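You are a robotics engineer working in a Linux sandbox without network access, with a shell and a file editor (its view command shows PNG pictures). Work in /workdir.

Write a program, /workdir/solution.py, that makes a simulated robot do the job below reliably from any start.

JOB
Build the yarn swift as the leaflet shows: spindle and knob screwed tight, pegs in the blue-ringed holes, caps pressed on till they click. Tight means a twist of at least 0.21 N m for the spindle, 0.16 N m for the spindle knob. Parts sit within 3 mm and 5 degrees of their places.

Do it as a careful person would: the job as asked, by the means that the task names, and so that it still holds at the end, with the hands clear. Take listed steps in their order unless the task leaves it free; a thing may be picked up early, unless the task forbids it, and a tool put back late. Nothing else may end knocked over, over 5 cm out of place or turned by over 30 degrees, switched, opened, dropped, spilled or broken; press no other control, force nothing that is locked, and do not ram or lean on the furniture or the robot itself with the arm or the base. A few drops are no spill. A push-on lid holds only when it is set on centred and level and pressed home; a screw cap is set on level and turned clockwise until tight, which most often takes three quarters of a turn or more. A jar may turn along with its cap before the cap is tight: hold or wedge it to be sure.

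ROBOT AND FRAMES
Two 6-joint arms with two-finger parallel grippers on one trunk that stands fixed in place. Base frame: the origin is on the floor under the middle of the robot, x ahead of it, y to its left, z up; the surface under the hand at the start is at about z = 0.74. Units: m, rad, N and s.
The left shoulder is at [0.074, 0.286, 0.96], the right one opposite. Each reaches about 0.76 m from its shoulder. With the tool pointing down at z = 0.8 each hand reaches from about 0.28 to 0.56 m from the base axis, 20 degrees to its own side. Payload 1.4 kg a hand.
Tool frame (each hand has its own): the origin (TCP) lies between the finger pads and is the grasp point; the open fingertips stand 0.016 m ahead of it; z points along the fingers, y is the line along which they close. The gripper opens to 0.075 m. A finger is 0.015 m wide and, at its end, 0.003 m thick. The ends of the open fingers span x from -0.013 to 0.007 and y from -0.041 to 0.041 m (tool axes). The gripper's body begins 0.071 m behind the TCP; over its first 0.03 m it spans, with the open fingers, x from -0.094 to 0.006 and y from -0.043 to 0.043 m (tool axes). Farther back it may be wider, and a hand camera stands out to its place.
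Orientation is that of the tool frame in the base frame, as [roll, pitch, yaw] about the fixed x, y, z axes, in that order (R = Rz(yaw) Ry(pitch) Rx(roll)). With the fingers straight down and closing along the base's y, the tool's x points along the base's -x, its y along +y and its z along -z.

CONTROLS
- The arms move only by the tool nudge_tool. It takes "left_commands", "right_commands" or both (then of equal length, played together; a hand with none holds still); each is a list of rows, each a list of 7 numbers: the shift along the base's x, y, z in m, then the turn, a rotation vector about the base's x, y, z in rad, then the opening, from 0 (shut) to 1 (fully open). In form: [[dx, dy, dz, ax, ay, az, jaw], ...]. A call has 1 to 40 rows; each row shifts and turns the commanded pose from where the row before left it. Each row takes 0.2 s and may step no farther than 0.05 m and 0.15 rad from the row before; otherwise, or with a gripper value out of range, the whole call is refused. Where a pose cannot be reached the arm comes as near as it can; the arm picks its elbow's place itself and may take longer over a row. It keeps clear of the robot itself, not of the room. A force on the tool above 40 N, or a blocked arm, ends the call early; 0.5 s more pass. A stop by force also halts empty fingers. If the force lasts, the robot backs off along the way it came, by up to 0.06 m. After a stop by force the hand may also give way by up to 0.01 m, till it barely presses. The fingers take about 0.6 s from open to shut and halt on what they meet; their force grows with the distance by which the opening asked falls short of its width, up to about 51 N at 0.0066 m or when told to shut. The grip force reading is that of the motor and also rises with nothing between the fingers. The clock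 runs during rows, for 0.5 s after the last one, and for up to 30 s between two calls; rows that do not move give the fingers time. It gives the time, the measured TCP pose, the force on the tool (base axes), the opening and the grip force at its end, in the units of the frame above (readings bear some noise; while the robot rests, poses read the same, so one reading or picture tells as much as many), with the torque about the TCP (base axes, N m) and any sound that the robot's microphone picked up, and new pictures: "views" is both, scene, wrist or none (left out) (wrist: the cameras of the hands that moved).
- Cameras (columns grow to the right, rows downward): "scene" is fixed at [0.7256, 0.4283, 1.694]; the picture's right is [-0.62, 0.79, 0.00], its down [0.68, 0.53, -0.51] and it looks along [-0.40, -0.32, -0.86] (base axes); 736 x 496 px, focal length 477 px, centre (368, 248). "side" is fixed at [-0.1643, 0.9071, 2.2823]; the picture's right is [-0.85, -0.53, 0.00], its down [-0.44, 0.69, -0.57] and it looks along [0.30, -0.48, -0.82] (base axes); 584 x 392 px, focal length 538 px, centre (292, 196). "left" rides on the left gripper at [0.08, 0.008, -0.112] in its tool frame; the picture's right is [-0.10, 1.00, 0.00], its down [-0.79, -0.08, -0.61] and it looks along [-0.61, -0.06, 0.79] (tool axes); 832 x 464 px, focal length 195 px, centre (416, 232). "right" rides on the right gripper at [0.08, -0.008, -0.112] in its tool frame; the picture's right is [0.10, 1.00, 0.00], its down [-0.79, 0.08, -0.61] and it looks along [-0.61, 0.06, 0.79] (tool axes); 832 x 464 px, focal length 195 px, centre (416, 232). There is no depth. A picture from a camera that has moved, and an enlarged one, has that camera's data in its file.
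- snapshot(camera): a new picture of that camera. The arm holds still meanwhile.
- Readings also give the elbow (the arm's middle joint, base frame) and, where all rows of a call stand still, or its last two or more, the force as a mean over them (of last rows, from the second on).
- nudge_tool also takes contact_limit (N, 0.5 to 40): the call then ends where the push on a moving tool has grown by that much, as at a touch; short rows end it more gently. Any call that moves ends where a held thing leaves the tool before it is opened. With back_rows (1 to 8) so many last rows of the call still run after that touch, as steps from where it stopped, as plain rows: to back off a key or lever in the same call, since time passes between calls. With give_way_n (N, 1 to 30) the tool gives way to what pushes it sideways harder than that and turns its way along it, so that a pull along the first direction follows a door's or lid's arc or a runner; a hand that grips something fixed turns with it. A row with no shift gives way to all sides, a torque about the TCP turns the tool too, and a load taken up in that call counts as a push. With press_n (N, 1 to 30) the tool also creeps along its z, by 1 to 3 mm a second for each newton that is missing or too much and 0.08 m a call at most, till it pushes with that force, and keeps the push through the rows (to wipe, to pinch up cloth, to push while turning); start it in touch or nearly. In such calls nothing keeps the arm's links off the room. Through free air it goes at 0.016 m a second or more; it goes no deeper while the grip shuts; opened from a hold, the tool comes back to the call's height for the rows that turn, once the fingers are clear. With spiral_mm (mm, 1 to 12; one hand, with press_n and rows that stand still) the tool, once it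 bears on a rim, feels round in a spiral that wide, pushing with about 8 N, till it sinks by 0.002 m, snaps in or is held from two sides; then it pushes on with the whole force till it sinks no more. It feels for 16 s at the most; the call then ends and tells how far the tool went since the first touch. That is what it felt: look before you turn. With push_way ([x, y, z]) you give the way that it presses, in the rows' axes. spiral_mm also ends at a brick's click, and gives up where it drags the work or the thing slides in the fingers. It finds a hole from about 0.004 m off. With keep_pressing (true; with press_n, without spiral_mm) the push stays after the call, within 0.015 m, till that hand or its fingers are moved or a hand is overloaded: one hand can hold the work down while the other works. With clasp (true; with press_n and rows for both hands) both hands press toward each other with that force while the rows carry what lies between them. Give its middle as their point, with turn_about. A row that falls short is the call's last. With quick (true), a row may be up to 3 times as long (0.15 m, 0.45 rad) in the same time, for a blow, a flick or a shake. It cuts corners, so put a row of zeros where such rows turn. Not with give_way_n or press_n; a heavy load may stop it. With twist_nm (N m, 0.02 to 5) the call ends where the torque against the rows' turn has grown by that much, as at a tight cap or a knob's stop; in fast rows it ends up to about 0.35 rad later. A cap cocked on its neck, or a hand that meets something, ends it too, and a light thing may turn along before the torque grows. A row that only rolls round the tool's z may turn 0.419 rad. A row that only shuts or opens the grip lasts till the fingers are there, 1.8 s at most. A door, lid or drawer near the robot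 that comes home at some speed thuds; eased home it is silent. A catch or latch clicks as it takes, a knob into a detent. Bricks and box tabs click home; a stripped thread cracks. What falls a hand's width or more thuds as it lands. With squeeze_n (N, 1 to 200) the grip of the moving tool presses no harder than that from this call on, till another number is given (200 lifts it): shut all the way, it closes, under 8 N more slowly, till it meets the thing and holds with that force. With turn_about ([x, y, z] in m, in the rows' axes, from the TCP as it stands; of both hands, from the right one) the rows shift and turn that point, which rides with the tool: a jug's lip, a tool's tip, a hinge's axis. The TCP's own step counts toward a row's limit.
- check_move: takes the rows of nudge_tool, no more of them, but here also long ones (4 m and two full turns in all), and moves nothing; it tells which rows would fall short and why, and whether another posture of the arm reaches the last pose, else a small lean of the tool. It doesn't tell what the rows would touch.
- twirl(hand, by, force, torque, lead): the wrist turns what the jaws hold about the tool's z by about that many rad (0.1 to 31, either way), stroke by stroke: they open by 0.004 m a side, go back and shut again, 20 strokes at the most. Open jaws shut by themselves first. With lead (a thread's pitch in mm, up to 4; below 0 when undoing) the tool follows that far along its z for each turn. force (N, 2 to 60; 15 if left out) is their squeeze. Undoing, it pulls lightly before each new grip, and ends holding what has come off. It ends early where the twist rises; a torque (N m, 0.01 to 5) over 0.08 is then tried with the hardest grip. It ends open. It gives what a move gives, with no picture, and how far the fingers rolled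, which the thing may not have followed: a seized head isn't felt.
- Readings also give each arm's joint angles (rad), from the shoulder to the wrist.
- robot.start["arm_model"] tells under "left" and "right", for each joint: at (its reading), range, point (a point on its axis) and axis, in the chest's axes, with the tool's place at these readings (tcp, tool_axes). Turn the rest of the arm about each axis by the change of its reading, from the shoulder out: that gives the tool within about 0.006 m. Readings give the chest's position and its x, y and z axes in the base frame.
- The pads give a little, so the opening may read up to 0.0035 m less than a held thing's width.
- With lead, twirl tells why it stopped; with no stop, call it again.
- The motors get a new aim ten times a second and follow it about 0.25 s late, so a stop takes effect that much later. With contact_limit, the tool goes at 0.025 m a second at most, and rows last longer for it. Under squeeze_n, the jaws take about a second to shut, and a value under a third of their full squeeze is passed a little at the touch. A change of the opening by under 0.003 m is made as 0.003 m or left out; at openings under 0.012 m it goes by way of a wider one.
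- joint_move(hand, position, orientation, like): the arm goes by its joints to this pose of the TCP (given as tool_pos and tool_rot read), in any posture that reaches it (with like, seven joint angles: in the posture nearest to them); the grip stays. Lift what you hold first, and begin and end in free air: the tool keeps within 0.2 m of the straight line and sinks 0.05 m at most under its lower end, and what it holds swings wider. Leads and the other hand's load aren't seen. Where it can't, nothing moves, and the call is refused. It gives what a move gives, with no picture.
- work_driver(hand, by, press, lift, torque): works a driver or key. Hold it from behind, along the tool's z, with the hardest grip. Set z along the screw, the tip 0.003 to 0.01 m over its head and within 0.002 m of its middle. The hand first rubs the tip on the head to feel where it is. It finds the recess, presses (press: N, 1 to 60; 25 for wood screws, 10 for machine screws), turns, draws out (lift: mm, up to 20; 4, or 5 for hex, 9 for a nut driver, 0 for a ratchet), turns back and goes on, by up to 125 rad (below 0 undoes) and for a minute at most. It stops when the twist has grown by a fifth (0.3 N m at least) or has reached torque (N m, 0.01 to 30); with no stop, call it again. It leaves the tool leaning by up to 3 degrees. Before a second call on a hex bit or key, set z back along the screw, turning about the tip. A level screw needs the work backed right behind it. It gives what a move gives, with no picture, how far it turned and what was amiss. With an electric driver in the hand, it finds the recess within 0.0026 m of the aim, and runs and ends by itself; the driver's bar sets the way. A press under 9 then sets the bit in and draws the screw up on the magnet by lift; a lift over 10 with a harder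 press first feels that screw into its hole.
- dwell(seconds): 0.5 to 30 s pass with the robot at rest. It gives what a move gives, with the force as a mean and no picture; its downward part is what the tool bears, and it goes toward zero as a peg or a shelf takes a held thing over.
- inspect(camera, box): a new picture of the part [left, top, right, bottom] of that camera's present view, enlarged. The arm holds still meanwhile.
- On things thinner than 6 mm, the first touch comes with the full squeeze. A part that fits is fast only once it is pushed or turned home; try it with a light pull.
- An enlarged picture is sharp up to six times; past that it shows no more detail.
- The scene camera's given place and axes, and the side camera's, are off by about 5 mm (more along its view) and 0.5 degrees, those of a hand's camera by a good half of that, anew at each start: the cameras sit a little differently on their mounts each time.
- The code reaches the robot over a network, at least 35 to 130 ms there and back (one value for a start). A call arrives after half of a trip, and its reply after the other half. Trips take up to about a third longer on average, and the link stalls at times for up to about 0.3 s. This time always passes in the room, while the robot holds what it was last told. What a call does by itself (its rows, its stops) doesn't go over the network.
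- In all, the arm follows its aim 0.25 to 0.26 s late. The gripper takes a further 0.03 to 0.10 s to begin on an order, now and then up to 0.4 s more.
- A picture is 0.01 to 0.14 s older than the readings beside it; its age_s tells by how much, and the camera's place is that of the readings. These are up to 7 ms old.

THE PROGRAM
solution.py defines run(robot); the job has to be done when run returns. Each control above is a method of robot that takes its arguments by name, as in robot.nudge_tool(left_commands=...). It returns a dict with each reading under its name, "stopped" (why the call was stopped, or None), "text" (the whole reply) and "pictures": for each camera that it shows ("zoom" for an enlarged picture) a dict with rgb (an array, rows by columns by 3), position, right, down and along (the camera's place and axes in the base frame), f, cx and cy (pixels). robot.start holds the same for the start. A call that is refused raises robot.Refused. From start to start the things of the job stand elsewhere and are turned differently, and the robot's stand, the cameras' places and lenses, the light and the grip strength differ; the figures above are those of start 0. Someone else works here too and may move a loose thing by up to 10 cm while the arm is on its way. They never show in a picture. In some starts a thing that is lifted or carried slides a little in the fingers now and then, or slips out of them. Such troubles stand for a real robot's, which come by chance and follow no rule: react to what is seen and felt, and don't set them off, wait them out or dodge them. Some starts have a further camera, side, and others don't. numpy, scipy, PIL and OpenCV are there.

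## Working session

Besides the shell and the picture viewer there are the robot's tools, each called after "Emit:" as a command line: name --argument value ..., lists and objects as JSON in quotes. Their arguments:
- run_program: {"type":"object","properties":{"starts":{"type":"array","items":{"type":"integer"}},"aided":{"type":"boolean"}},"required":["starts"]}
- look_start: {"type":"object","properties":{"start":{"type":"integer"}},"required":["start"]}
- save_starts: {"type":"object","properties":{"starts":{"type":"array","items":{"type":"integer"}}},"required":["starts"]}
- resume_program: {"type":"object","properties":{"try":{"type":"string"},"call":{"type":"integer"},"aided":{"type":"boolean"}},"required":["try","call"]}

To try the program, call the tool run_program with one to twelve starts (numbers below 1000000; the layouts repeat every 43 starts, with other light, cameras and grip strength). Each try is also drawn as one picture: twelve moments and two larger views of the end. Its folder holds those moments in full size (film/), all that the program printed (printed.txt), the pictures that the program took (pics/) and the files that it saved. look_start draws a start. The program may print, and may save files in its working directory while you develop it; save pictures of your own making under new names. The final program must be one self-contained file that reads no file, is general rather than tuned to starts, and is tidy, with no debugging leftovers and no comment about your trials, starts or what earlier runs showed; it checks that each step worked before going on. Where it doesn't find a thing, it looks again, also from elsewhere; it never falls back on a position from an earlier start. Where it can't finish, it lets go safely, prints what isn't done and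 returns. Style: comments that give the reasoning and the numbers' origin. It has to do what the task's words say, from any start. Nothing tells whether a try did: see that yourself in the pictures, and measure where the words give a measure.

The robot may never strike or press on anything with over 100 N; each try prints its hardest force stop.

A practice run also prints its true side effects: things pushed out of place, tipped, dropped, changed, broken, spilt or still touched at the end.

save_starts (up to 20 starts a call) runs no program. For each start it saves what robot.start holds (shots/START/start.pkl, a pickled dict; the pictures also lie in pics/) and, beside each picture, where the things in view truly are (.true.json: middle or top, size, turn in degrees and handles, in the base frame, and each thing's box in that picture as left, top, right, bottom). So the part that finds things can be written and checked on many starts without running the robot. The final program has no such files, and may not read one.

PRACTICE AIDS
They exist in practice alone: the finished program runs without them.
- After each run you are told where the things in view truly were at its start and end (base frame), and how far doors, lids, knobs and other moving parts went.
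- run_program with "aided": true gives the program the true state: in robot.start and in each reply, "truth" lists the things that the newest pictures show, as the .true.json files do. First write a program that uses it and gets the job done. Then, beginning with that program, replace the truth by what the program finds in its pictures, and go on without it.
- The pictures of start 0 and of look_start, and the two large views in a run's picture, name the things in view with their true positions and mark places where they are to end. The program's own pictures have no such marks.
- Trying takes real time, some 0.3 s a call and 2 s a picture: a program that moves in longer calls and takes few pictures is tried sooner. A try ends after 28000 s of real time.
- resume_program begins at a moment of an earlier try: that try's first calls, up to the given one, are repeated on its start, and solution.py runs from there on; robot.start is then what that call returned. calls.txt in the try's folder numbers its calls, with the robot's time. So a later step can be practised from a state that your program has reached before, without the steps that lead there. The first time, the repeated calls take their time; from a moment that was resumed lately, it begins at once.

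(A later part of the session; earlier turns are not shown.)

```bash
cd /workdir; ls runs; cat runs/*start6/printed.txt | cut -c1-260; cat runs/*start6/calls.txt | head -12
```

```text
002_start0
003_start6
/workdir/runs/003_start6 3.13.15 (main, Aug  5 2026, 12:25:43) [GCC 15.3.0] 2 True
None
dict_keys(['stopped', 'text', '6.69 times; it has an f, cx and cy of its own', 'pictures'])
[0.02, 0.03, 0, 0, 0, 0, 1] 5 {} -> 2.1 [0.3337, -0.3352, 1.0281] [-3.136, 0.005, 3.141] [-5.6, 0.2, -3.0] [-0.108, 0.194, 0.0, 1.419, 1.524, 1.576, -0.108] None 2.11
clock: 2.1
left_tool_pos: [0.2836, 0.4307, 0.9611]
left_tool_rot: [3.128, -0.002, -3.138]
left_force: [-0.3, 0.5, -0.7]
left_ft_torque: [0.02, -0.01, -0.02]
left_grip_width: 0.075
left_grip_force: 0.2
left_joint angles: [-0.449, 0.098, 0.0, 1.799, 1.241, 1.583, -0.443]
left_elbow: [0.101, 0.3201, 1.223]
right_tool_pos: [0.3337, -0.3352, 1.0281]
right_tool_rot: [-3.136, 0.005, 3.141]
right_force: [-5.6, 0.2, -3.0]
right_ft_torque: [0.04, -0.04, 0.03]
right_grip_width: 0.075
right_grip_force: 0.1
right_joint angles: [-0.108, 0.194, 0.0, 1.419, 1.524, 1.576, -0.108]
right_elbow: [0.1311, -0.3081, 1.2192]
right joints allow a turn about the tool's z of: [2.269, -1.92]
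chest position: [0.0001, -0.0, 0.9602]
chest axes: [[1.0, 0.0, 0.0], [0.0, 1.0, 0.0], [0.0, 0.0, 1.0]]
dict_keys(['stopped', 'text', 'clock', 'left_tool_pos', 'left_tool_rot', 'left_force', 'left_ft_torque', 'left_grip_width', 'left_grip_force', 'left_joint angles', 'left_elbow', 'right_tool_pos', 'right_tool_rot', 'right_force', 'right_ft_torque', 'right_grip_
[0, 0, 0, 0, 0, 0, 1] 3 {} -> 3.2 [0.3337, -0.3351, 1.0281] [-3.136, 0.005, 3.141] [-3.2, 0.1, -1.1] [-0.108, 0.194, 0.0, 1.419, 1.524, 1.576, -0.108] None 1.38
clock: 3.2
left_tool_pos: [0.2837, 0.4306, 0.9611]
left_tool_rot: [3.128, -0.002, -3.138]
left_force: [0.8, 0.4, -0.1]
left_mean force: [-0.08, -0.08, 0.02]
left_ft_torque: [0.0, 0.03, -0.03]
left_grip_width: 0.075
left_grip_force: 0.0
left_joint angles: [-0.447, 0.098, 0.0, 1.799, 1.241, 1.583, -0.443]
left_elbow: [0.101, 0.3201, 1.223]
right_tool_pos: [0.3337, -0.3351, 1.0281]
right_tool_rot: [-3.136, 0.005, 3.141]
right_force: [-3.2, 0.1, -1.1]
right_mean force: [-2.97, 0.12, -2.09]
right_ft_torque: [0.07, -0.02, 0.04]
right_grip_width: 0.075
right_grip_force: 0.0
right_joint angles: [-0.108, 0.194, 0.0, 1.419, 1.524, 1.576, -0.108]
right_elbow: [0.1311, -0.3081, 1.2192]
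right joints allow a turn about the tool's z of: [2.269, -1.92]
chest position: [0.0001, -0.0, 0.9602]
chest axes: [[1.0, 0.0, 0.0], [0.0, 1.0, 0.0], [0.0, 0.0, 1.0]]
[0, 0, -0.01, 0, 0, 0, 1] 3 {} -> 4.4 [0.3345, -0.3364, 1.0001] [-3.138, -0.007, 3.138] [2.3, -0.3, 0.9] [-0.112, 0.192, 0.0, 1.534, 1.421, 1.576, -0.108] None 1.57
[0.001, 0, 0, 0, 0, 0, 1] 1 {} -> 5.2 [0.3346, -0.3366, 0.9998] [-3.136, -0.007, 3.136] [2.9, -0.8, 1.4] [-0.113, 0.194, 0.0, 1.536, 1.419, 1.576, -0.108] None 0.99
[0.001, 0, 0, 0, 0, 0, 1] 1 {} -> 6.0 [0.3345, -0.3369, 0.9998] [-3.136, -0.007, 3.136] [0.5, -0.6, 0.9] [-0.113, 0.194, 0.0, 1.536, 1.419, 1.576, -0.108] None 1.71
[0.001, 0, 0, 0, 0, 0, 1] 1 {} -> 6.8 [0.3344, -0.3376, 1.0] [-3.136, -0.007, 3.136] [-0.2, 0.0, 0.2] [-0.115, 0.194, 0.0, 1.536, 1.419, 1.576, -0.108] None 1.07
[0.001, 0, 0, 0, 0, 0, 1] 1 {} -> 7.5 [0.3346, -0.3375, 1.0001] [-3.136, -0.007, 3.136] [-2.7, 0.6, -1.4] [-0.115, 0.194, 0.0, 1.534, 1.419, 1.576, -0.108] None 0.98
[0.001, 0, 0, 0, 0, 0, 1] 1 {} -> 8.3 [0.3346, -0.3375, 1.0001] [-3.136, -0.007, 3.136] [-2.4, 0.4, -1.8] [-0.115, 0.194, 0.0, 1.534, 1.419, 1.576, -0.108] None 0.92
[0.001, 0, 0, 0, 0, 0, 1] 1 {} -> 9.1 [0.3365, -0.3382, 1.0003] [-3.137, -0.004, 3.135] [-2.5, 0.1, -1.4] [-0.117, 0.201, 0.0, 1.525, 1.421, 1.576, -0.11] None 0.98
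[0.001, 0, 0, 0, 0, 0, 1] 1 {} -> 9.9 [0.338, -0.3382, 1.0006] [-3.136, -0.002, 3.137] [-3.3, 0.1, -1.1] [-0.115, 0.204, 0.0, 1.518, 1.421, 1.576, -0.11] None 1.13
[0.001, 0, 0, 0, 0, 0, 1] 1 {} -> 10.7 [0.3389, -0.338, 0.9996] [-3.137, -0.005, 3.136] [-3.1, 1.3, -1.8] [-0.115, 0.209, 0.0, 1.517, 1.421, 1.576, -0.11] None 0.99
[-0.001, 0, 0, 0, 0, 0, 1] 1 {} -> 11.5 [0.3398, -0.3381, 0.9999] [-3.137, -0.003, 3.136] [-0.7, -0.6, -0.6] [-0.115, 0.211, 0.0, 1.513, 1.421, 1.576, -0.11] None 1.62
[-0.001, 0, 0, 0, 0, 0, 1] 1 {} -> 12.3 [0.3397, -0.3383, 0.9999] [-3.137, -0.003, 3.136] [1.6, 0.4, 0.0] [-0.115, 0.211, 0.0, 1.513, 1.421, 1.576, -0.11] None 0.88
[-0.001, 0, 0, 0, 0, 0, 1] 1 {} -> 13.0 [0.3389, -0.3382, 0.9993] [-3.137, -0.005, 3.136] [3.5, -0.1, 2.7] [-0.115, 0.209, 0.0, 1.517, 1.419, 1.576, -0.11] None 1.1
[-0.001, 0, 0, 0, 0, 0, 1] 1 {} -> 13.8 [0.3387, -0.3381, 0.9991] [-3.136, -0.007, 3.136] [1.6, -1.1, 1.4] [-0.115, 0.209, 0.0, 1.518, 1.419, 1.576, -0.11] None 0.86
[-0.001, 0, 0, 0, 0, 0, 1] 1 {} -> 14.6 [0.3368, -0.338, 0.9976] [-3.136, -0.01, 3.136] [3.4, -0.1, 1.0] [-0.115, 0.206, 0.0, 1.529, 1.417, 1.576, -0.11] None 0.9
[-0.001, 0, 0, 0, 0, 0, 1] 1 {} -> 15.4 [0.3358, -0.338, 0.9973] [-3.136, -0.01, 3.136] [2.2, 0.1, 1.1] [-0.117, 0.201, 0.0, 1.536, 1.415, 1.576, -0.11] None 0.8
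[-0.001, 0, 0, 0, 0, 0, 1] 1 {} -> 16.2 [0.3352, -0.3382, 0.9985] [-3.136, -0.009, 3.134] [3.8, -0.3, 0.7] [-0.117, 0.197, 0.0, 1.538, 1.415, 1.576, -0.11] None 0.85
[-0.001, 0, 0, 0, 0, 0, 1] 1 {} -> 17.0 [0.3345, -0.3381, 0.9979] [-3.136, -0.01, 3.134] [2.8, 0.6, 0.9] [-0.117, 0.195, 0.0, 1.539, 1.415, 1.576, -0.11] None 1.44
[0, 0.001, 0, 0, 0, 0, 1] 1 {} -> 17.7 [0.3338, -0.3373, 0.9975] [-3.136, -0.012, 3.136] [2.1, -0.2, 0.9] [-0.115, 0.194, 0.0, 1.545, 1.414, 1.576, -0.11] None 0.75
[0, 0.001, 0, 0, 0, 0, 1] 1 {} -> 18.5 [0.3338, -0.3369, 0.9976] [-3.138, -0.012, 3.138] [2.7, -1.0, 0.2] [-0.113, 0.194, 0.0, 1.545, 1.414, 1.576, -0.11] None 0.8
[0, 0.001, 0, 0, 0, 0, 1] 1 {} -> 19.3 [0.3337, -0.3365, 0.9976] [-3.138, -0.012, 3.138] [2.8, -0.6, 0.5] [-0.112, 0.194, 0.0, 1.545, 1.414, 1.576, -0.11] None 0.78
[0, 0.001, 0, 0, 0, 0, 1] 1 {} -> 20.1 [0.3338, -0.3358, 0.9975] [-3.138, -0.012, 3.138] [0.9, -0.5, 0.9] [-0.11, 0.194, 0.0, 1.545, 1.414, 1.576, -0.106] None 0.89
[0, 0.001, 0, 0, 0, 0, 1] 1 {} -> 20.9 [0.3337, -0.3346, 0.9981] [-3.136, -0.009, 3.14] [2.0, -0.5, 0.7] [-0.106, 0.192, 0.0, 1.545, 1.414, 1.576, -0.103] None 0.86
[0, 0.001, 0, 0, 0, 0, 1] 1 {} -> 21.6 [0.3337, -0.3346, 0.9981] [-3.136, -0.009, 3.14] [1.8, -1.4, 1.5] [-0.106, 0.192, 0.0, 1.545, 1.414, 1.576, -0.103] None 0.83
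[0, 0.001, 0, 0, 0, 0, 1] 1 {} -> 22.4 [0.3336, -0.3332, 0.9977] [-3.136, -0.01, 3.14] [1.6, -1.4, 1.1] [-0.101, 0.192, 0.0, 1.546, 1.414, 1.576, -0.099] None 1.59
[0, 0.001, 0, 0, 0, 0, 1] 1 {} -> 23.2 [0.3335, -0.3312, 0.9975] [-3.136, -0.01, 3.14] [1.5, -1.4, 1.3] [-0.096, 0.192, 0.0, 1.546, 1.414, 1.576, -0.093] None 1.02
[0, -0.001, 0, 0, 0, 0, 1] 1 {} -> 24.0 [0.3335, -0.3314, 0.9975] [-3.136, -0.01, 3.138] [2.5, -0.6, 0.8] [-0.096, 0.19, 0.0, 1.546, 1.414, 1.576, -0.093] None 0.88
[0, -0.001, 0, 0, 0, 0, 1] 1 {} -> 24.8 [0.3336, -0.3319, 0.9977] [-3.136, -0.01, 3.138] [2.9, 0.1, 1.2] [-0.098, 0.19, 0.0, 1.548, 1.414, 1.576, -0.094] None 1.03
[0, -0.001, 0, 0, 0, 0, 1] 1 {} -> 25.5 [0.3335, -0.3323, 0.9977] [-3.136, -0.011, 3.136] [0.9, 0.6, 0.2] [-0.099, 0.19, 0.0, 1.548, 1.414, 1.576, -0.094] None 0.89
[0, -0.001, 0, 0, 0, 0, 1] 1 {} -> 26.3 [0.3336, -0.3326, 0.9974] [-3.137, -0.01, 3.134] [0.7, -0.1, -0.3] [-0.099, 0.19, 0.0, 1.546, 1.414, 1.576, -0.094] None 0.78
[0, -0.001, 0, 0, 0, 0, 1] 1 {} -> 27.1 [0.3334, -0.3333, 0.9978] [-3.137, -0.01, 3.134] [0.5, 0.9, 0.3] [-0.103, 0.19, 0.0, 1.548, 1.414, 1.576, -0.096] None 0.92
[0, -0.001, 0, 0, 0, 0, 1] 1 {} -> 27.9 [0.3336, -0.3345, 0.9977] [-3.137, -0.01, 3.134] [0.2, 0.0, -0.4] [-0.106, 0.19, 0.0, 1.548, 1.412, 1.576, -0.099] None 1.6
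[0, -0.001, 0, 0, 0, 0, 1] 1 {} -> 28.7 [0.3335, -0.3351, 0.9977] [-3.137, -0.008, 3.134] [1.0, -0.8, 1.3] [-0.108, 0.19, 0.0, 1.548, 1.412, 1.576, -0.101] None 0.95
[0, -0.001, 0, 0, 0, 0, 1] 1 {} -> 29.4 [0.3333, -0.3362, 0.9979] [-3.137, -0.01, 3.134] [0.0, 0.5, -0.1] [-0.112, 0.19, 0.0, 1.546, 1.414, 1.576, -0.105] None 1.08
[0, 0, 0.001, 0, 0, 0, 1] 1 {} -> 30.2 [0.3331, -0.3361, 0.998] [-3.137, -0.01, 3.134] [-0.3, 1.4, -2.3] [-0.112, 0.19, 0.0, 1.546, 1.414, 1.576, -0.105] None 1.04
[0, 0, 0.001, 0, 0, 0, 1] 1 {} -> 31.0 [0.3332, -0.3362, 0.998] [-3.137, -0.01, 3.134] [0.1, 0.3, -1.5] [-0.112, 0.19, 0.0, 1.546, 1.414, 1.576, -0.105] None 0.88
[0, 0, 0.001, 0, 0, 0, 1] 1 {} -> 31.8 [0.3328, -0.3367, 0.9982] [-3.137, -0.012, 3.134] [-0.4, 0.5, -1.1] [-0.113, 0.19, 0.0, 1.546, 1.417, 1.578, -0.106] None 0.9
[0, 0, 0.001, 0, 0, 0, 1] 1 {} -> 32.6 [0.334, -0.3373, 1.0007] [-3.137, -0.007, 3.134] [-1.6, 0.3, -1.8] [-0.113, 0.19, 0.0, 1.534, 1.421, 1.578, -0.106] None 0.84
[0, 0, 0.001, 0, 0, 0, 1] 1 {} -> 33.4 [0.334, -0.337, 1.0026] [-3.136, -0.005, 3.135] [-0.8, 0.7, -1.4] [-0.113, 0.19, 0.0, 1.527, 1.428, 1.578, -0.106] None 1.62
[0, 0, 0.001, 0, 0, 0, 1] 1 {} -> 34.1 [0.3338, -0.3372, 1.0036] [-3.136, -0.005, 3.135] [-3.8, 0.4, -2.4] [-0.115, 0.19, 0.0, 1.524, 1.431, 1.578, -0.108] None 0.85
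[0, 0, 0.001, 0, 0, 0, 1] 1 {} -> 34.9 [0.3341, -0.3371, 1.0039] [-3.136, -0.003, 3.135] [-2.3, 0.7, -0.7] [-0.113, 0.19, 0.0, 1.522, 1.431, 1.578, -0.108] None 0.79
[0, 0, 0.001, 0, 0, 0, 1] 1 {} -> 35.7 [0.3335, -0.3372, 1.0048] [-3.136, -0.007, 3.134] [-3.4, 0.7, -2.1] [-0.115, 0.19, 0.0, 1.518, 1.438, 1.578, -0.108] None 0.79
[0, 0, -0.001, 0, 0, 0, 1] 1 {} -> 36.5 [0.334, -0.3373, 1.0052] [-3.136, -0.004, 3.135] [-1.6, 0.9, -0.9] [-0.115, 0.19, 0.0, 1.517, 1.438, 1.578, -0.108] None 0.95
[0, 0, -0.001, 0, 0, 0, 1] 1 {} -> 37.3 [0.3343, -0.3373, 1.0053] [-3.136, -0.004, 3.135] [-0.3, -0.7, 0.0] [-0.115, 0.19, 0.0, 1.517, 1.438, 1.578, -0.108] None 0.82
[0, 0, -0.001, 0, 0, 0, 1] 1 {} -> 38.0 [0.3342, -0.3372, 1.0053] [-3.136, -0.004, 3.135] [1.1, 0.6, -0.3] [-0.113, 0.19, 0.0, 1.517, 1.436, 1.578, -0.108] None 0.81
[0, 0, -0.001, 0, 0, 0, 1] 1 {} -> 38.8 [0.3338, -0.3375, 1.0033] [-3.136, -0.005, 3.135] [1.2, -0.2, 1.1] [-0.115, 0.19, 0.0, 1.525, 1.431, 1.578, -0.108] None 1.34
[0, 0, -0.001, 0, 0, 0, 1] 1 {} -> 39.6 [0.3338, -0.3373, 1.0026] [-3.136, -0.005, 3.136] [2.0, 0.0, 0.5] [-0.115, 0.19, 0.0, 1.527, 1.428, 1.578, -0.108] None 0.89
[0, 0, -0.001, 0, 0, 0, 1] 1 {} -> 40.4 [0.3346, -0.3375, 1.0018] [-3.135, -0.004, 3.136] [1.3, -0.5, 1.5] [-0.115, 0.19, 0.0, 1.531, 1.422, 1.578, -0.108] None 0.9
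[0, 0, -0.001, 0, 0, 0, 1] 1 {} -> 41.2 [0.3336, -0.3373, 1.0006] [-3.136, -0.007, 3.135] [2.8, -1.4, 1.1] [-0.115, 0.19, 0.0, 1.536, 1.422, 1.578, -0.108] None 0.9
[0, 0, -0.001, 0, 0, 0, 1] 1 {} -> 42.0 [0.3343, -0.3377, 1.0] [-3.135, -0.003, 3.135] [1.7, -0.9, 1.1] [-0.115, 0.19, 0.0, 1.538, 1.417, 1.578, -0.108] None 0.87
[0, 0, 0, 0, 0, 0, 1] 1 {'views': 'wrist'} -> 42.7 [0.3343, -0.3377, 1.0] [-3.135, -0.003, 3.135] [1.2, 0.3, 0.6] [-0.115, 0.19, 0.0, 1.538, 1.417, 1.578, -0.108] None 1.79
clock: 42.7
left_tool_pos: [0.2837, 0.4306, 0.9611]
left_tool_rot: [3.13, -0.002, -3.138]
left_force: [0.5, -0.1, 0.2]
left_mean force: [0.25, -0.03, -0.07]
left_ft_torque: [0.0, 0.02, -0.04]
left_grip_width: 0.075
left_grip_force: 0.1
left_joint angles: [-0.447, 0.098, 0.0, 1.799, 1.241, 1.583, -0.443]
left_elbow: [0.101, 0.3201, 1.223]
right_tool_pos: [0.3343, -0.3377, 1.0]
right_tool_rot: [-3.135, -0.003, 3.135]
right_force: [1.2, 0.3, 0.6]
right_mean force: [1.83, 0.24, 1.62]
right_ft_torque: [0.03, -0.01, -0.05]
right_grip_width: 0.075
right_grip_force: 0.0
right_joint angles: [-0.115, 0.19, 0.0, 1.538, 1.417, 1.578, -0.108]
right_elbow: [0.1299, -0.308, 1.2189]
right joints allow a turn about the tool's z of: [2.269, -1.92]
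chest position: [0.0001, -0.0, 0.9602]
chest axes: [[1.0, 0.0, 0.0], [0.0, 1.0, 0.0], [0.0, 0.0, 1.0]]
None
{'stopped': None, 'text': 'right hand would fall short: row 1 (row 1: joint 4 at its end (1 is at the shoulder); short by 0.321 m and 0.0 rad; no clear posture reaches the last pose from here)', 'right hand would fall short': 'row 1 (row 1: joint 4 at its end 
1 0.1 s inspect
2 0.2 s inspect
3 0.3 s inspect
4 0.3 s inspect
5 0.5 s inspect
6 2.1 s nudge_tool
7 3.2 s nudge_tool
8 4.4 s nudge_tool
9 5.2 s nudge_tool
10 6.0 s nudge_tool
11 6.8 s nudge_tool
12 7.5 s nudge_tool
```

```bash
cd /workdir; python3 -c "
from PIL import Image
ims=[Image.open(f'runs/003_start6/pics/00{i}_zoom.png') for i in (2,3,4,5)]
M=Image.new('RGB',(736*2,496*2))
for i,im in enumerate(ims): M.paste(im,((i%2)*736,(i//2)*496))
M.save('/tmp/m.png')"
```

```text
(no output)
```

View /tmp/m.png

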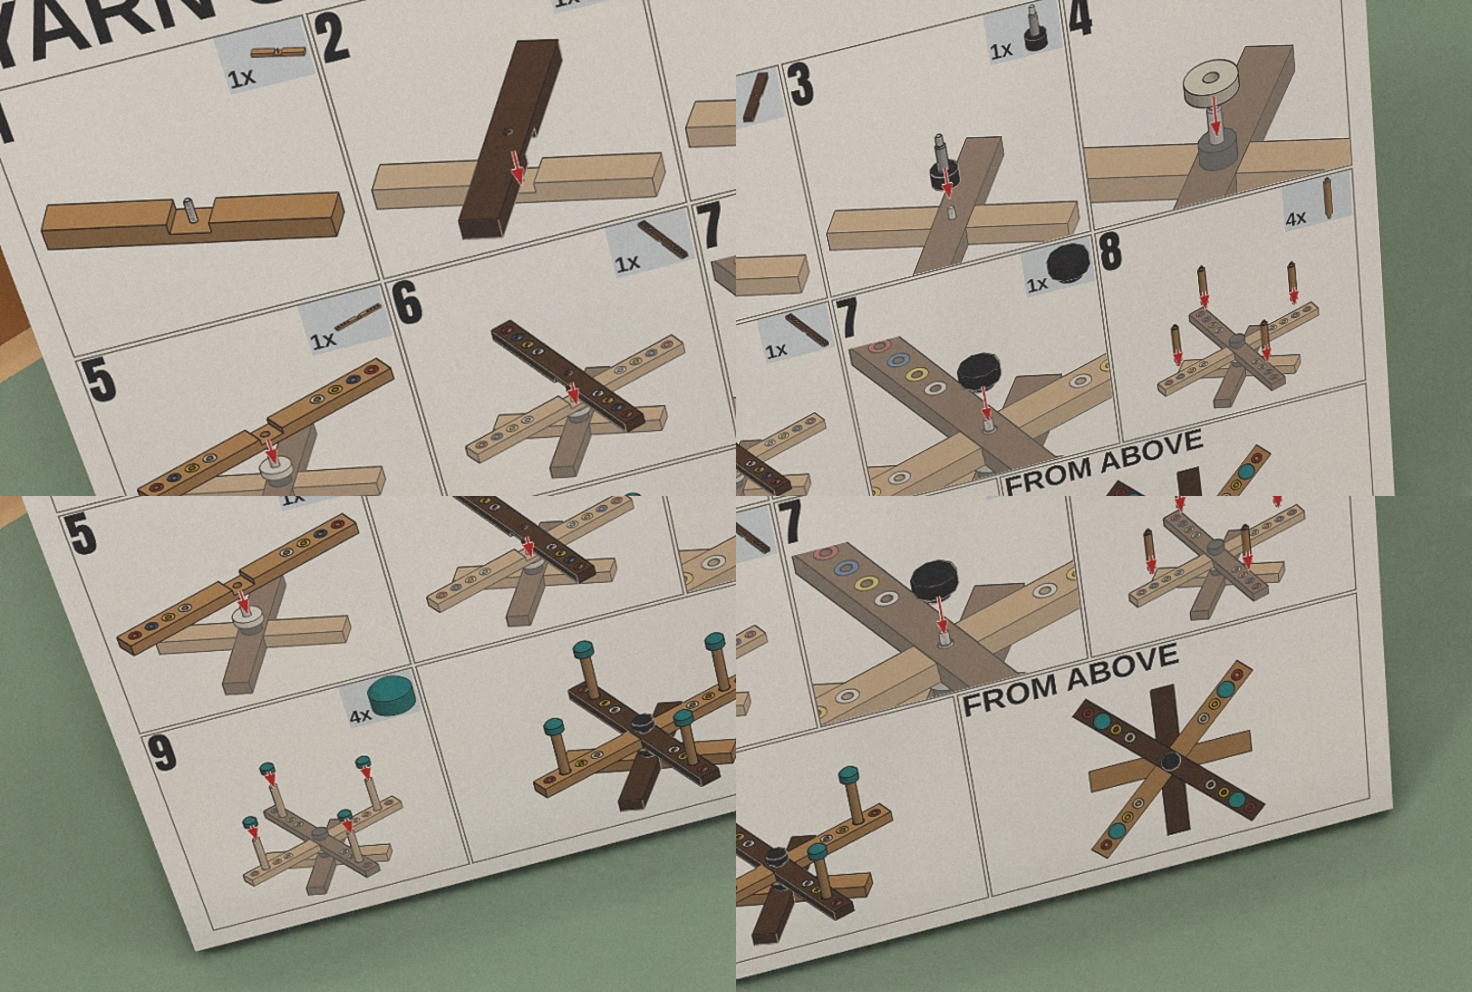

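```bash
cd /workdir; mkdir -p dev; cat > dev/util.py <<'E'
import json,pickle,glob,numpy as np,cv2
from PIL import Image
def loadpic(path):
    d=json.load(open(path[:-4]+'.json'))
    for k in ('position','right','down','along'): d[k]=np.array(d[k],float)
    d['rgb']=np.array(Image.open(path).convert('RGB'))
    return d
def proj(p,X):
    X=np.asarray(X,float)-p['position']
    z=X@p['along']
    return np.stack([p['cx']+p['f']*(X@p['right'])/z,p['cy']+p['f']*(X@p['down'])/z],-1)
def ortho(p,z,x0,x1,y0,y1,res):
    xs=np.arange(x1,x0,-res);ys=np.arange(y1,y0,-res)
    X=np.stack(np.broadcast_arrays(xs[:,None],ys[None,:],z),-1)
    uv=(proj(p,X)-0.5).astype(np.float32)
    return cv2.remap(p['rgb'],uv[...,0],uv[...,1],cv2.INTER_LINEAR)
def montage(ims,n,out='/tmp/m.png',scale=1):
    H=max(i.shape[0] for i in ims);W=max(i.shape[1] for i in ims)
    M=np.zeros((H*((len(ims)+n-1)//n),W*n,3),np.uint8)
    for i,im in enumerate(ims): M[(i//n)*H:(i//n)*H+im.shape[0],(i%n)*W:(i%n)*W+im.shape[1]]=im
    if scale!=1: M=cv2.resize(M,None,fx=scale,fy=scale,interpolation=cv2.INTER_AREA)
    Image.fromarray(M).save(out)
E
cat > /tmp/t.py <<'E'
import sys; sys.path.insert(0,'/workdir/dev')
from util import *
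ims=[]
for s in (0,1,4,6,8,12,15,17,19):
    p=loadpic(f'shots/{s}/pics/000_scene.png')
    o=ortho(p,0.74,0,1.1,-0.8,0.9,0.003)
    for x in np.arange(0,1.1,0.1): o[int((1.1-x)/0.003)-1,::4]=255
    for y in np.arange(-0.7,0.9,0.1): o[::4,int((0.9-y)/0.003)]=255
    for y in (0.3,-0.3):
        cv2.circle(o,(int((0.9-y)/0.003),int((1.1-0.06)/0.003)),int(0.5/0.003),(255,0,0),1)
    cv2.putText(o,str(s),(5,20),0,0.7,(255,255,0),2)
    ims.append(o)
montage(ims,3)
E
python3 /tmp/t.py
```

```text
(no output)
```

View /tmp/m.png

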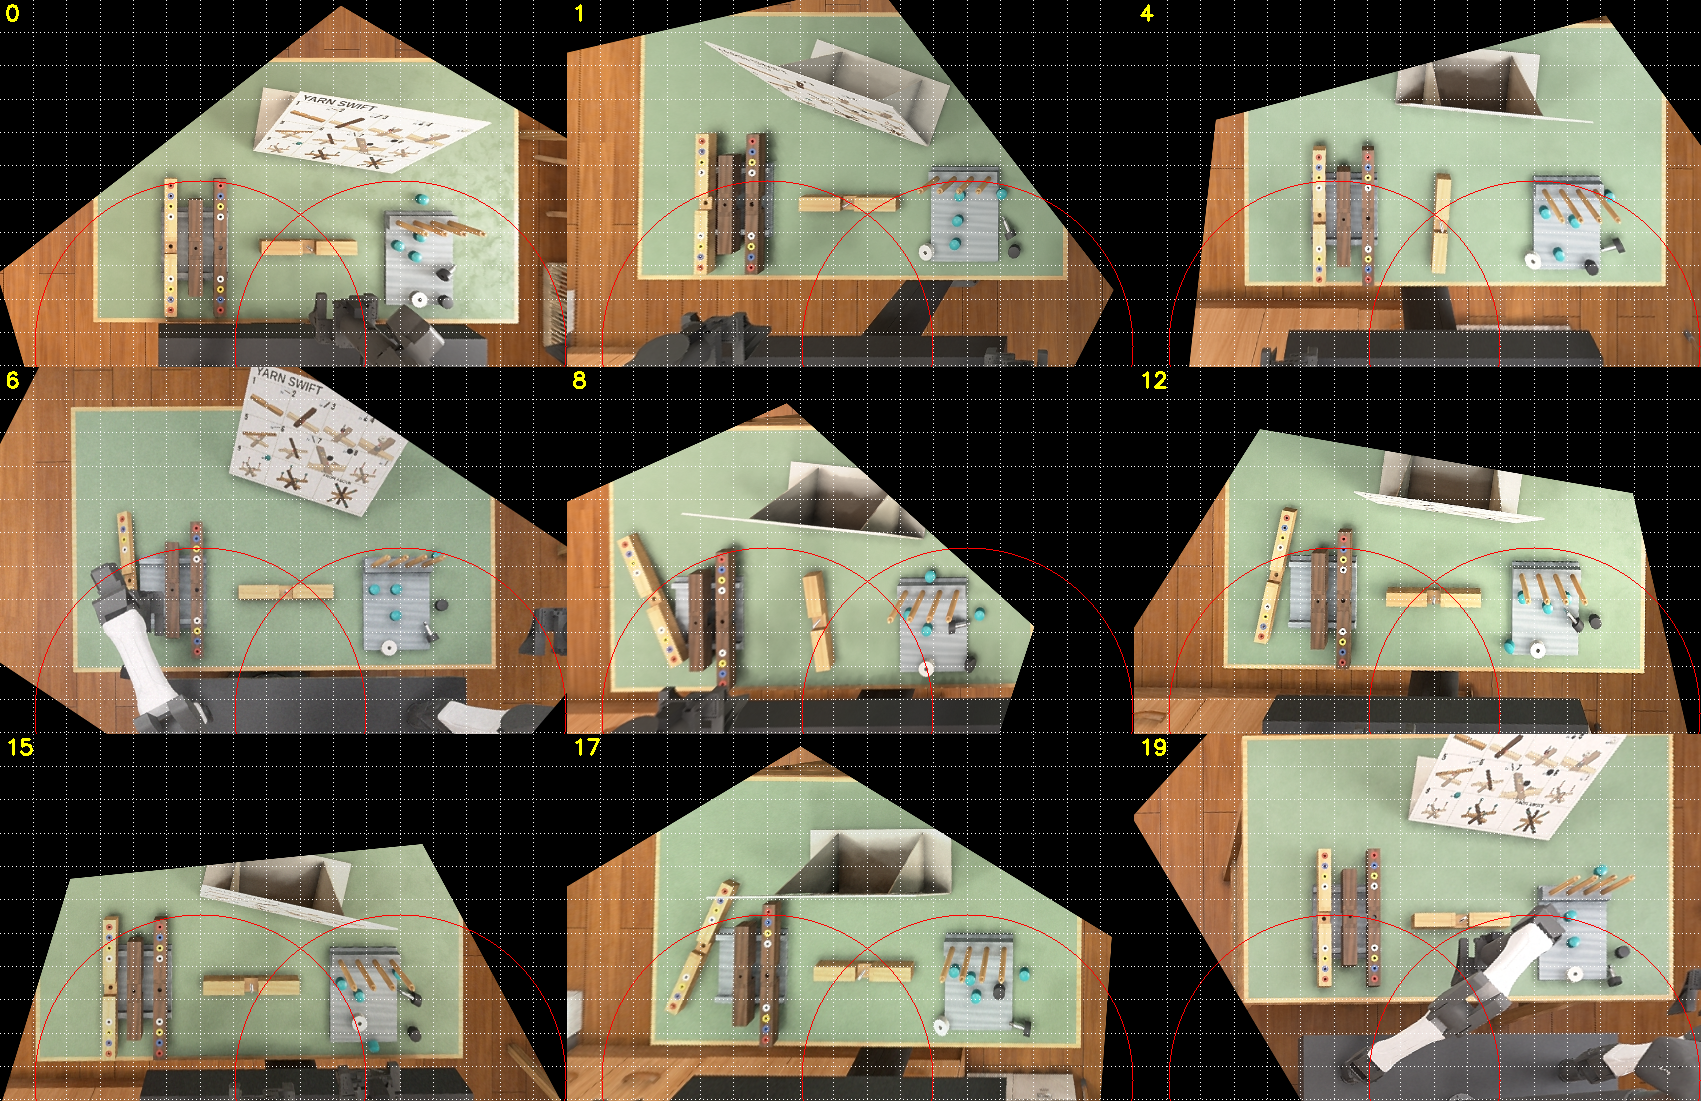

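```bash
cd /workdir
cat > dev/k0.py <<'E'
import numpy as np
from scipy.spatial.transform import Rotation as Rot
def rv(v): return Rot.from_rotvec(v).as_matrix()
def lg(R): return Rot.from_matrix(R).as_rotvec()
def pose(R,p):
    T=np.eye(4);T[:3,:3]=R;T[:3,3]=p;return T
J=[0,1,3,4,5,6]
class Kin:
    def __init__(s,start,side):
        m=start['arm_model'][side]
        s.at=np.array(m['at'])[J]; s.rng=np.array(m['range'])[J]
        s.pt=np.array(m['point'])[J]+np.array(start['chest position']); s.ax=np.array(m['axis'])[J]
        s.ax/=np.linalg.norm(s.ax,axis=1)[:,None]
        s.T0=pose(Rot.from_matrix(np.array(m['tool_axes']).T).as_matrix(),np.array(m['tcp'])+np.array(start['chest position']))
    def fk(s,q,full=False):
        T=np.eye(4);A=[];P=[]
        for i in range(6):
            A.append(T[:3,:3]@s.ax[i]);P.append(T[:3,:3]@s.pt[i]+T[:3,3])
            R=rv(s.ax[i]*(q[i]-s.at[i]));T=T@pose(R,s.pt[i]-R@s.pt[i])
        T=T@s.T0
        return (T,np.array(A),np.array(P)) if full else T
    def ik(s,T,q):
        q=np.array(q,float)
        for it in range(60):
            F,A,P=s.fk(q,True)
            e=np.r_[T[:3,3]-F[:3,3],0.2*lg(T[:3,:3]@F[:3,:3].T)]
            if np.linalg.norm(e)<1e-5: return q
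            Jm=np.r_[np.cross(A,F[:3,3]-P).T,0.2*A.T]
            d=np.linalg.solve(Jm.T@Jm+1e-5*np.eye(6),Jm.T@e)
            q=np.clip(q+d*min(1,0.4/np.abs(d).max()),s.rng[:,0]+0.03,s.rng[:,1]-0.03)
        return None
DOWN=np.diag([-1.,1,-1])
class Arm:
    def __init__(s,robot,side):
        s.r=robot;s.side=side;s.k=Kin(robot.start,side);s.read(robot.start);s.cmd=s.T.copy();s.jaw=1
    def read(s,r):
        s.last=r
        s.T=pose(Rot.from_euler('xyz',r[s.side+'_tool_rot']).as_matrix(),r[s.side+'_tool_pos']);s.q=np.array(r[s.side+'_joint angles'])[J]
    def play(s,Ts,**k):
        rows=[]
        for T in Ts:
            rows.append([*map(float,T[:3,3]-s.cmd[:3,3]),*map(float,lg(T[:3,:3]@s.cmd[:3,:3].T)),s.jaw]);s.cmd=T.copy()
        for i in range(0,len(rows),40):
            r=s.r.nudge_tool(**{s.side+'_commands':rows[i:i+40]},**k);s.read(r)
        return r
    def line(s,T,step=0.04,**k):
        d=T[:3,3]-s.cmd[:3,3];w=lg(T[:3,:3]@s.cmd[:3,:3].T)
        n=int(max(np.linalg.norm(d)/step,np.linalg.norm(w)/0.13))+1
        return s.play([pose(rv(w*(i+1)/n)@s.cmd[:3,:3],s.cmd[:3,3]+d*(i+1)/n) for i in range(n)],**k)
    def joint(s,T,**k):
        q0=s.k.ik(s.cmd,s.q)
        if q0 is None:q0=s.q
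        q1=s.k.ik(T,s.q)
        if q1 is None: return None
        for n in range(1,200):
            Ts=[s.cmd]+[s.k.fk(q0+(q1-q0)*(i+1)/n) for i in range(n)]
            if all(np.linalg.norm(a[:3,3]-b[:3,3])<0.045 and np.linalg.norm(lg(a[:3,:3]@b[:3,:3].T))<0.14 for a,b in zip(Ts,Ts[1:])):break
        return s.play(Ts[1:],**k)
E
cat > solution.py <<'E'
import sys,pickle,time; sys.path.insert(0,'/workdir/dev')
from k0 import *
def run(robot):
    t0=time.time()
    L=Arm(robot,'left');R=Arm(robot,'right')
    tr={t['name']:t for t in robot.start['truth']}
    c=np.array(tr['dark swift foot']['centre'])
    log=[]
    def keep(r,**k):
        log.append(dict({a:b for a,b in r.items() if a!='text'},**k))
    keep(robot.start)
    rng=np.random.default_rng(1)
    n=0
    while n<22:
        yaw=rng.uniform(-1.6,1.6); tilt=rng.uniform(-0.1,0.6); side=rng.uniform(-0.35,0.35)
        p=np.array([c[0]+rng.uniform(-0.12,0.1),c[1]+rng.uniform(-0.3,0.15),rng.uniform(0.87,0.95)])
        az=np.arctan2(p[1]-0.3,p[0]-0.06)
        Rm=rv([0,0,az])@rv([side,-tilt,0])@rv([0,0,yaw])@DOWN
        # the camera has to see the bars
        cam=p+Rm@np.array([0.08,0,-0.112]); d=Rm.T@(c-cam); d/=np.linalg.norm(d)
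        if d@np.array([-0.61,0,0.79])<0.55 or d[0]<-0.45: continue
        r=L.joint(pose(Rm,p),views='wrist')
        if r is None: continue
        keep(r,cmd=L.cmd.copy()); n+=1
    L.joint(pose(rv([0,0,-0.8])@DOWN,[c[0]-0.1,c[1]-0.33+0.1,0.93]))
    for jaw in (1,0.5,0):
        L.jaw=jaw; r=L.line(L.cmd); keep(r)
        keep(robot.inspect(camera='left',box=[330,170,510,270]),jaw=jaw)
    pickle.dump(log,open('log.pkl','wb'))
    print('real',t0,time.time())
E
```

```text
(no output)
```

Emit:
run_program --starts '[0,2,16]' --aided true

```text
start 0: the program ran to its end; ended at 61 s after 29 calls; force stops 0; side effects: none; picture: runs/004_start0/film.png
truly, at the start (base frame, m): pale swift foot middle [0.365, -0.01, 0.759], turned -90.0 degrees; dark swift foot middle [0.37, 0.325, 0.768], turned 0.0 degrees; nylon bush middle [0.212, -0.336, 0.754], turned 84.0 degrees; pale swift arm middle [0.37, 0.397, 0.766], turned 0.0 degrees; dark swift arm middle [0.37, 0.253, 0.766], turned 0.0 degrees; skein peg middle [0.44, -0.27, 0.808], turned -90.0 degrees; skein peg middle [0.44, -0.32, 0.808], turned -90.0 degrees; skein peg middle [0.44, -0.37, 0.808], turned -90.0 degrees; skein peg middle [0.44, -0.42, 0.808], turned -90.0 degrees; spindle middle [0.298, -0.422, 0.759], turned -65.0 degrees; spindle knob middle [0.208, -0.41, 0.759], turned -136.0 degrees; peg cap middle [0.37, -0.275, 0.758], turned -90.0 degrees; peg cap middle [0.397, -0.34, 0.758], turned 114.0 degrees; peg cap middle [0.505, -0.353, 0.75], turned -41.0 degrees; peg cap middle [0.338, -0.326, 0.758], turned -131.0 degrees; peg rack middle [0.33, -0.345, 0.752], turned -90.0 degrees
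truly, at the end (base frame, m): pale swift foot middle [0.365, -0.01, 0.759], turned -90.0 degrees; dark swift foot middle [0.37, 0.325, 0.768], turned 0.0 degrees; nylon bush middle [0.212, -0.336, 0.754], turned 84.0 degrees; pale swift arm middle [0.37, 0.397, 0.766], turned 0.0 degrees; dark swift arm middle [0.37, 0.253, 0.766], turned 0.0 degrees; skein peg middle [0.44, -0.27, 0.808], turned -90.0 degrees; skein peg middle [0.44, -0.32, 0.808], turned -90.0 degrees; skein peg middle [0.44, -0.37, 0.808], turned -90.0 degrees; skein peg middle [0.44, -0.42, 0.808], turned -90.0 degrees; spindle middle [0.298, -0.422, 0.759], turned -65.0 degrees; spindle knob middle [0.208, -0.41, 0.759], turned -136.0 degrees; peg cap middle [0.37, -0.275, 0.758], turned -90.0 degrees; peg cap middle [0.397, -0.34, 0.758], turned 114.0 degrees; peg cap middle [0.505, -0.353, 0.75], turned -41.0 degrees; peg cap middle [0.338, -0.326, 0.758], turned -131.0 degrees; bar rest middle [0.37, 0.325, 0.748], turned -90.0 degrees
real 1798272134.095879 1798272243.1293201

start 2: the program ran to its end; ended at 62 s after 29 calls; force stops 0; side effects: none; picture: runs/004_start2/film.png
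truly, at the start (base frame, m): pale swift foot middle [0.415, -0.01, 0.759], turned -90.0 degrees; dark swift foot middle [0.42, 0.325, 0.768], turned 0.0 degrees; nylon bush middle [0.264, -0.246, 0.754], turned 63.0 degrees; pale swift arm middle [0.42, 0.397, 0.766], turned 0.0 degrees; dark swift arm middle [0.42, 0.253, 0.766], turned 0.0 degrees; skein peg middle [0.49, -0.27, 0.808], turned -90.0 degrees; skein peg middle [0.49, -0.32, 0.808], turned -90.0 degrees; skein peg middle [0.49, -0.37, 0.808], turned -90.0 degrees; skein peg middle [0.49, -0.42, 0.808], turned -90.0 degrees; spindle middle [0.338, -0.506, 0.752], turned -116.0 degrees; spindle knob middle [0.261, -0.361, 0.759], turned -123.0 degrees; peg cap middle [0.42, -0.275, 0.758], turned -90.0 degrees; peg cap middle [0.45, -0.348, 0.758], turned 11.0 degrees; peg cap middle [0.536, -0.469, 0.75], turned 101.0 degrees; peg cap middle [0.355, -0.315, 0.758], turned -90.0 degrees; bar rest middle [0.42, 0.325, 0.748], turned -90.0 degrees
truly, at the end (base frame, m): pale swift foot middle [0.415, -0.01, 0.759], turned -90.0 degrees; dark swift foot middle [0.42, 0.325, 0.768], turned 0.0 degrees; nylon bush middle [0.264, -0.246, 0.754], turned 63.0 degrees; pale swift arm middle [0.42, 0.397, 0.766], turned 0.0 degrees; dark swift arm middle [0.42, 0.253, 0.766], turned 0.0 degrees; skein peg middle [0.49, -0.27, 0.808], turned -90.0 degrees; skein peg middle [0.49, -0.32, 0.808], turned -90.0 degrees; skein peg middle [0.49, -0.37, 0.808], turned -90.0 degrees; skein peg middle [0.49, -0.42, 0.808], turned -90.0 degrees; spindle middle [0.338, -0.506, 0.752], turned -116.0 degrees; spindle knob middle [0.261, -0.361, 0.759], turned -123.0 degrees; peg cap middle [0.42, -0.275, 0.758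], turned -90.0 degrees; peg cap middle [0.45, -0.348, 0.758], turned 11.0 degrees; peg cap middle [0.536, -0.469, 0.75], turned 101.0 degrees; peg cap middle [0.355, -0.315, 0.758], turned -90.0 degrees; bar rest middle [0.42, 0.325, 0.748], turned -90.0 degrees
real 1798272134.142616 1798272251.4790988

start 16: the program ran to its end; ended at 63 s after 29 calls; force stops 0; side effects: none; picture: runs/004_start16/film.png
truly, at the start (base frame, m): pale swift foot middle [0.465, 0.04, 0.759], turned -90.0 degrees; dark swift foot middle [0.47, 0.375, 0.768], turned 0.0 degrees; nylon bush middle [0.338, -0.265, 0.754], turned 173.0 degrees; pale swift arm middle [0.47, 0.447, 0.766], turned 0.0 degrees; dark swift arm middle [0.47, 0.303, 0.766], turned 0.0 degrees; skein peg middle [0.54, -0.22, 0.808], turned -90.0 degrees; skein peg middle [0.54, -0.27, 0.808], turned -90.0 degrees; skein peg middle [0.54, -0.32, 0.808], turned -90.0 degrees; skein peg middle [0.54, -0.37, 0.808], turned -90.0 degrees; spindle middle [0.287, -0.357, 0.757], turned 167.0 degrees; spindle knob middle [0.407, -0.445, 0.751], turned 142.0 degrees; peg cap middle [0.47, -0.225, 0.758], turned -90.0 degrees; peg cap middle [0.468, -0.275, 0.758], turned -99.0 degrees; peg cap middle [0.614, -0.382, 0.75], turned -44.0 degrees; peg cap middle [0.326, -0.197, 0.758], turned -112.0 degrees; bar rest middle [0.47, 0.375, 0.748], turned -90.0 degrees
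truly, at the end (base frame, m): pale swift foot middle [0.465, 0.04, 0.759], turned -90.0 degrees; dark swift foot middle [0.47, 0.375, 0.768], turned 0.0 degrees; nylon bush middle [0.338, -0.265, 0.754], turned 173.0 degrees; pale swift arm middle [0.47, 0.447, 0.766], turned 0.0 degrees; dark swift arm middle [0.47, 0.303, 0.766], turned 0.0 degrees; skein peg middle [0.54, -0.22, 0.808], turned -90.0 degrees; skein peg middle [0.54, -0.27, 0.808], turned -90.0 degrees; skein peg middle [0.54, -0.32, 0.808], turned -90.0 degrees; skein peg middle [0.54, -0.37, 0.808], turned -90.0 degrees; spindle middle [0.287, -0.357, 0.757], turned 167.0 degrees; spindle knob middle [0.407, -0.445, 0.751], turned 142.0 degrees; peg cap middle [0.47, -0.225, 0.758], turned -90.0 degrees; peg cap middle [0.468, -0.275, 0.758], turned -99.0 degrees; peg cap middle [0.614, -0.382, 0.75], turned -44.0 degrees; peg cap middle [0.326, -0.197, 0.758], turned -112.0 degrees; bar rest middle [0.47, 0.375, 0.748], turned -90.0 degrees
real 1798272134.1514044 1798272246.978913
```

```bash
cd /workdir; ls runs/004_start0/pics | grep png | tr '\n' ' '; cat > /tmp/t.py <<'E'
import sys; sys.path.insert(0,'/workdir/dev')
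from util import *
log=pickle.load(open('runs/004_start2/log.pkl','rb'))
ims=[]
for i in (1,2,3):
    p=dict(log[i]['pictures']['left']); im=p['rgb'].copy()
    for t in log[0]['truth']:
        if 'swift' in t['name']:
            c=np.array(t['centre']);s=np.array(t['size']);y=np.radians(t['yaw'])
            R=np.array([[np.cos(y),-np.sin(y),0],[np.sin(y),np.cos(y),0],[0,0,1]])
            X=c+np.array([[-1,-1,1],[1,-1,1],[1,1,1],[-1,1,1]])*s/2@R.T
            if ((X-p['position'])@p['along']).min()>0.01: cv2.polylines(im,[np.round(proj(p,X)).astype(np.int32)],True,(255,0,255),1)
    ims.append(im)
ims+=[l['pictures']['zoom']['rgb'] for l in log if 'jaw' in l]
montage([ims[i] for i in (0,3,1,4,2,5)],2)
print(log[1]['truth'][:2]); print([l.get('left_grip_width') for l in log[-6:]])
E
python3 /tmp/t.py
```

```text
000_left.png 000_right.png 000_scene.png 000_side.png 001_left.png 002_left.png 004_left.png 005_left.png 007_left.png 008_left.png 009_left.png 011_left.png 012_left.png 013_left.png 015_left.png 016_left.png 018_left.png 019_left.png 020_left.png 022_left.png 023_left.png 024_left.png 025_left.png 027_left.png 028_left.png 029_left.png 033_zoom.png 035_zoom.png 037_zoom.png [{'name': 'pale swift foot', 'centre': [0.415, -0.01, 0.759], 'size': [0.28, 0.04, 0.038], 'yaw': -90.0, 'tilt': 0, 'foot_top_z': [0.74, 0.778]}, {'name': 'dark swift foot', 'centre': [0.42, 0.325, 0.768], 'size': [0.28, 0.04, 0.024], 'yaw': 0.0, 'tilt': 0, 'foot_top_z': [0.756, 0.78]}]
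[0.075, None, 0.038, None, 0.0, None]
```

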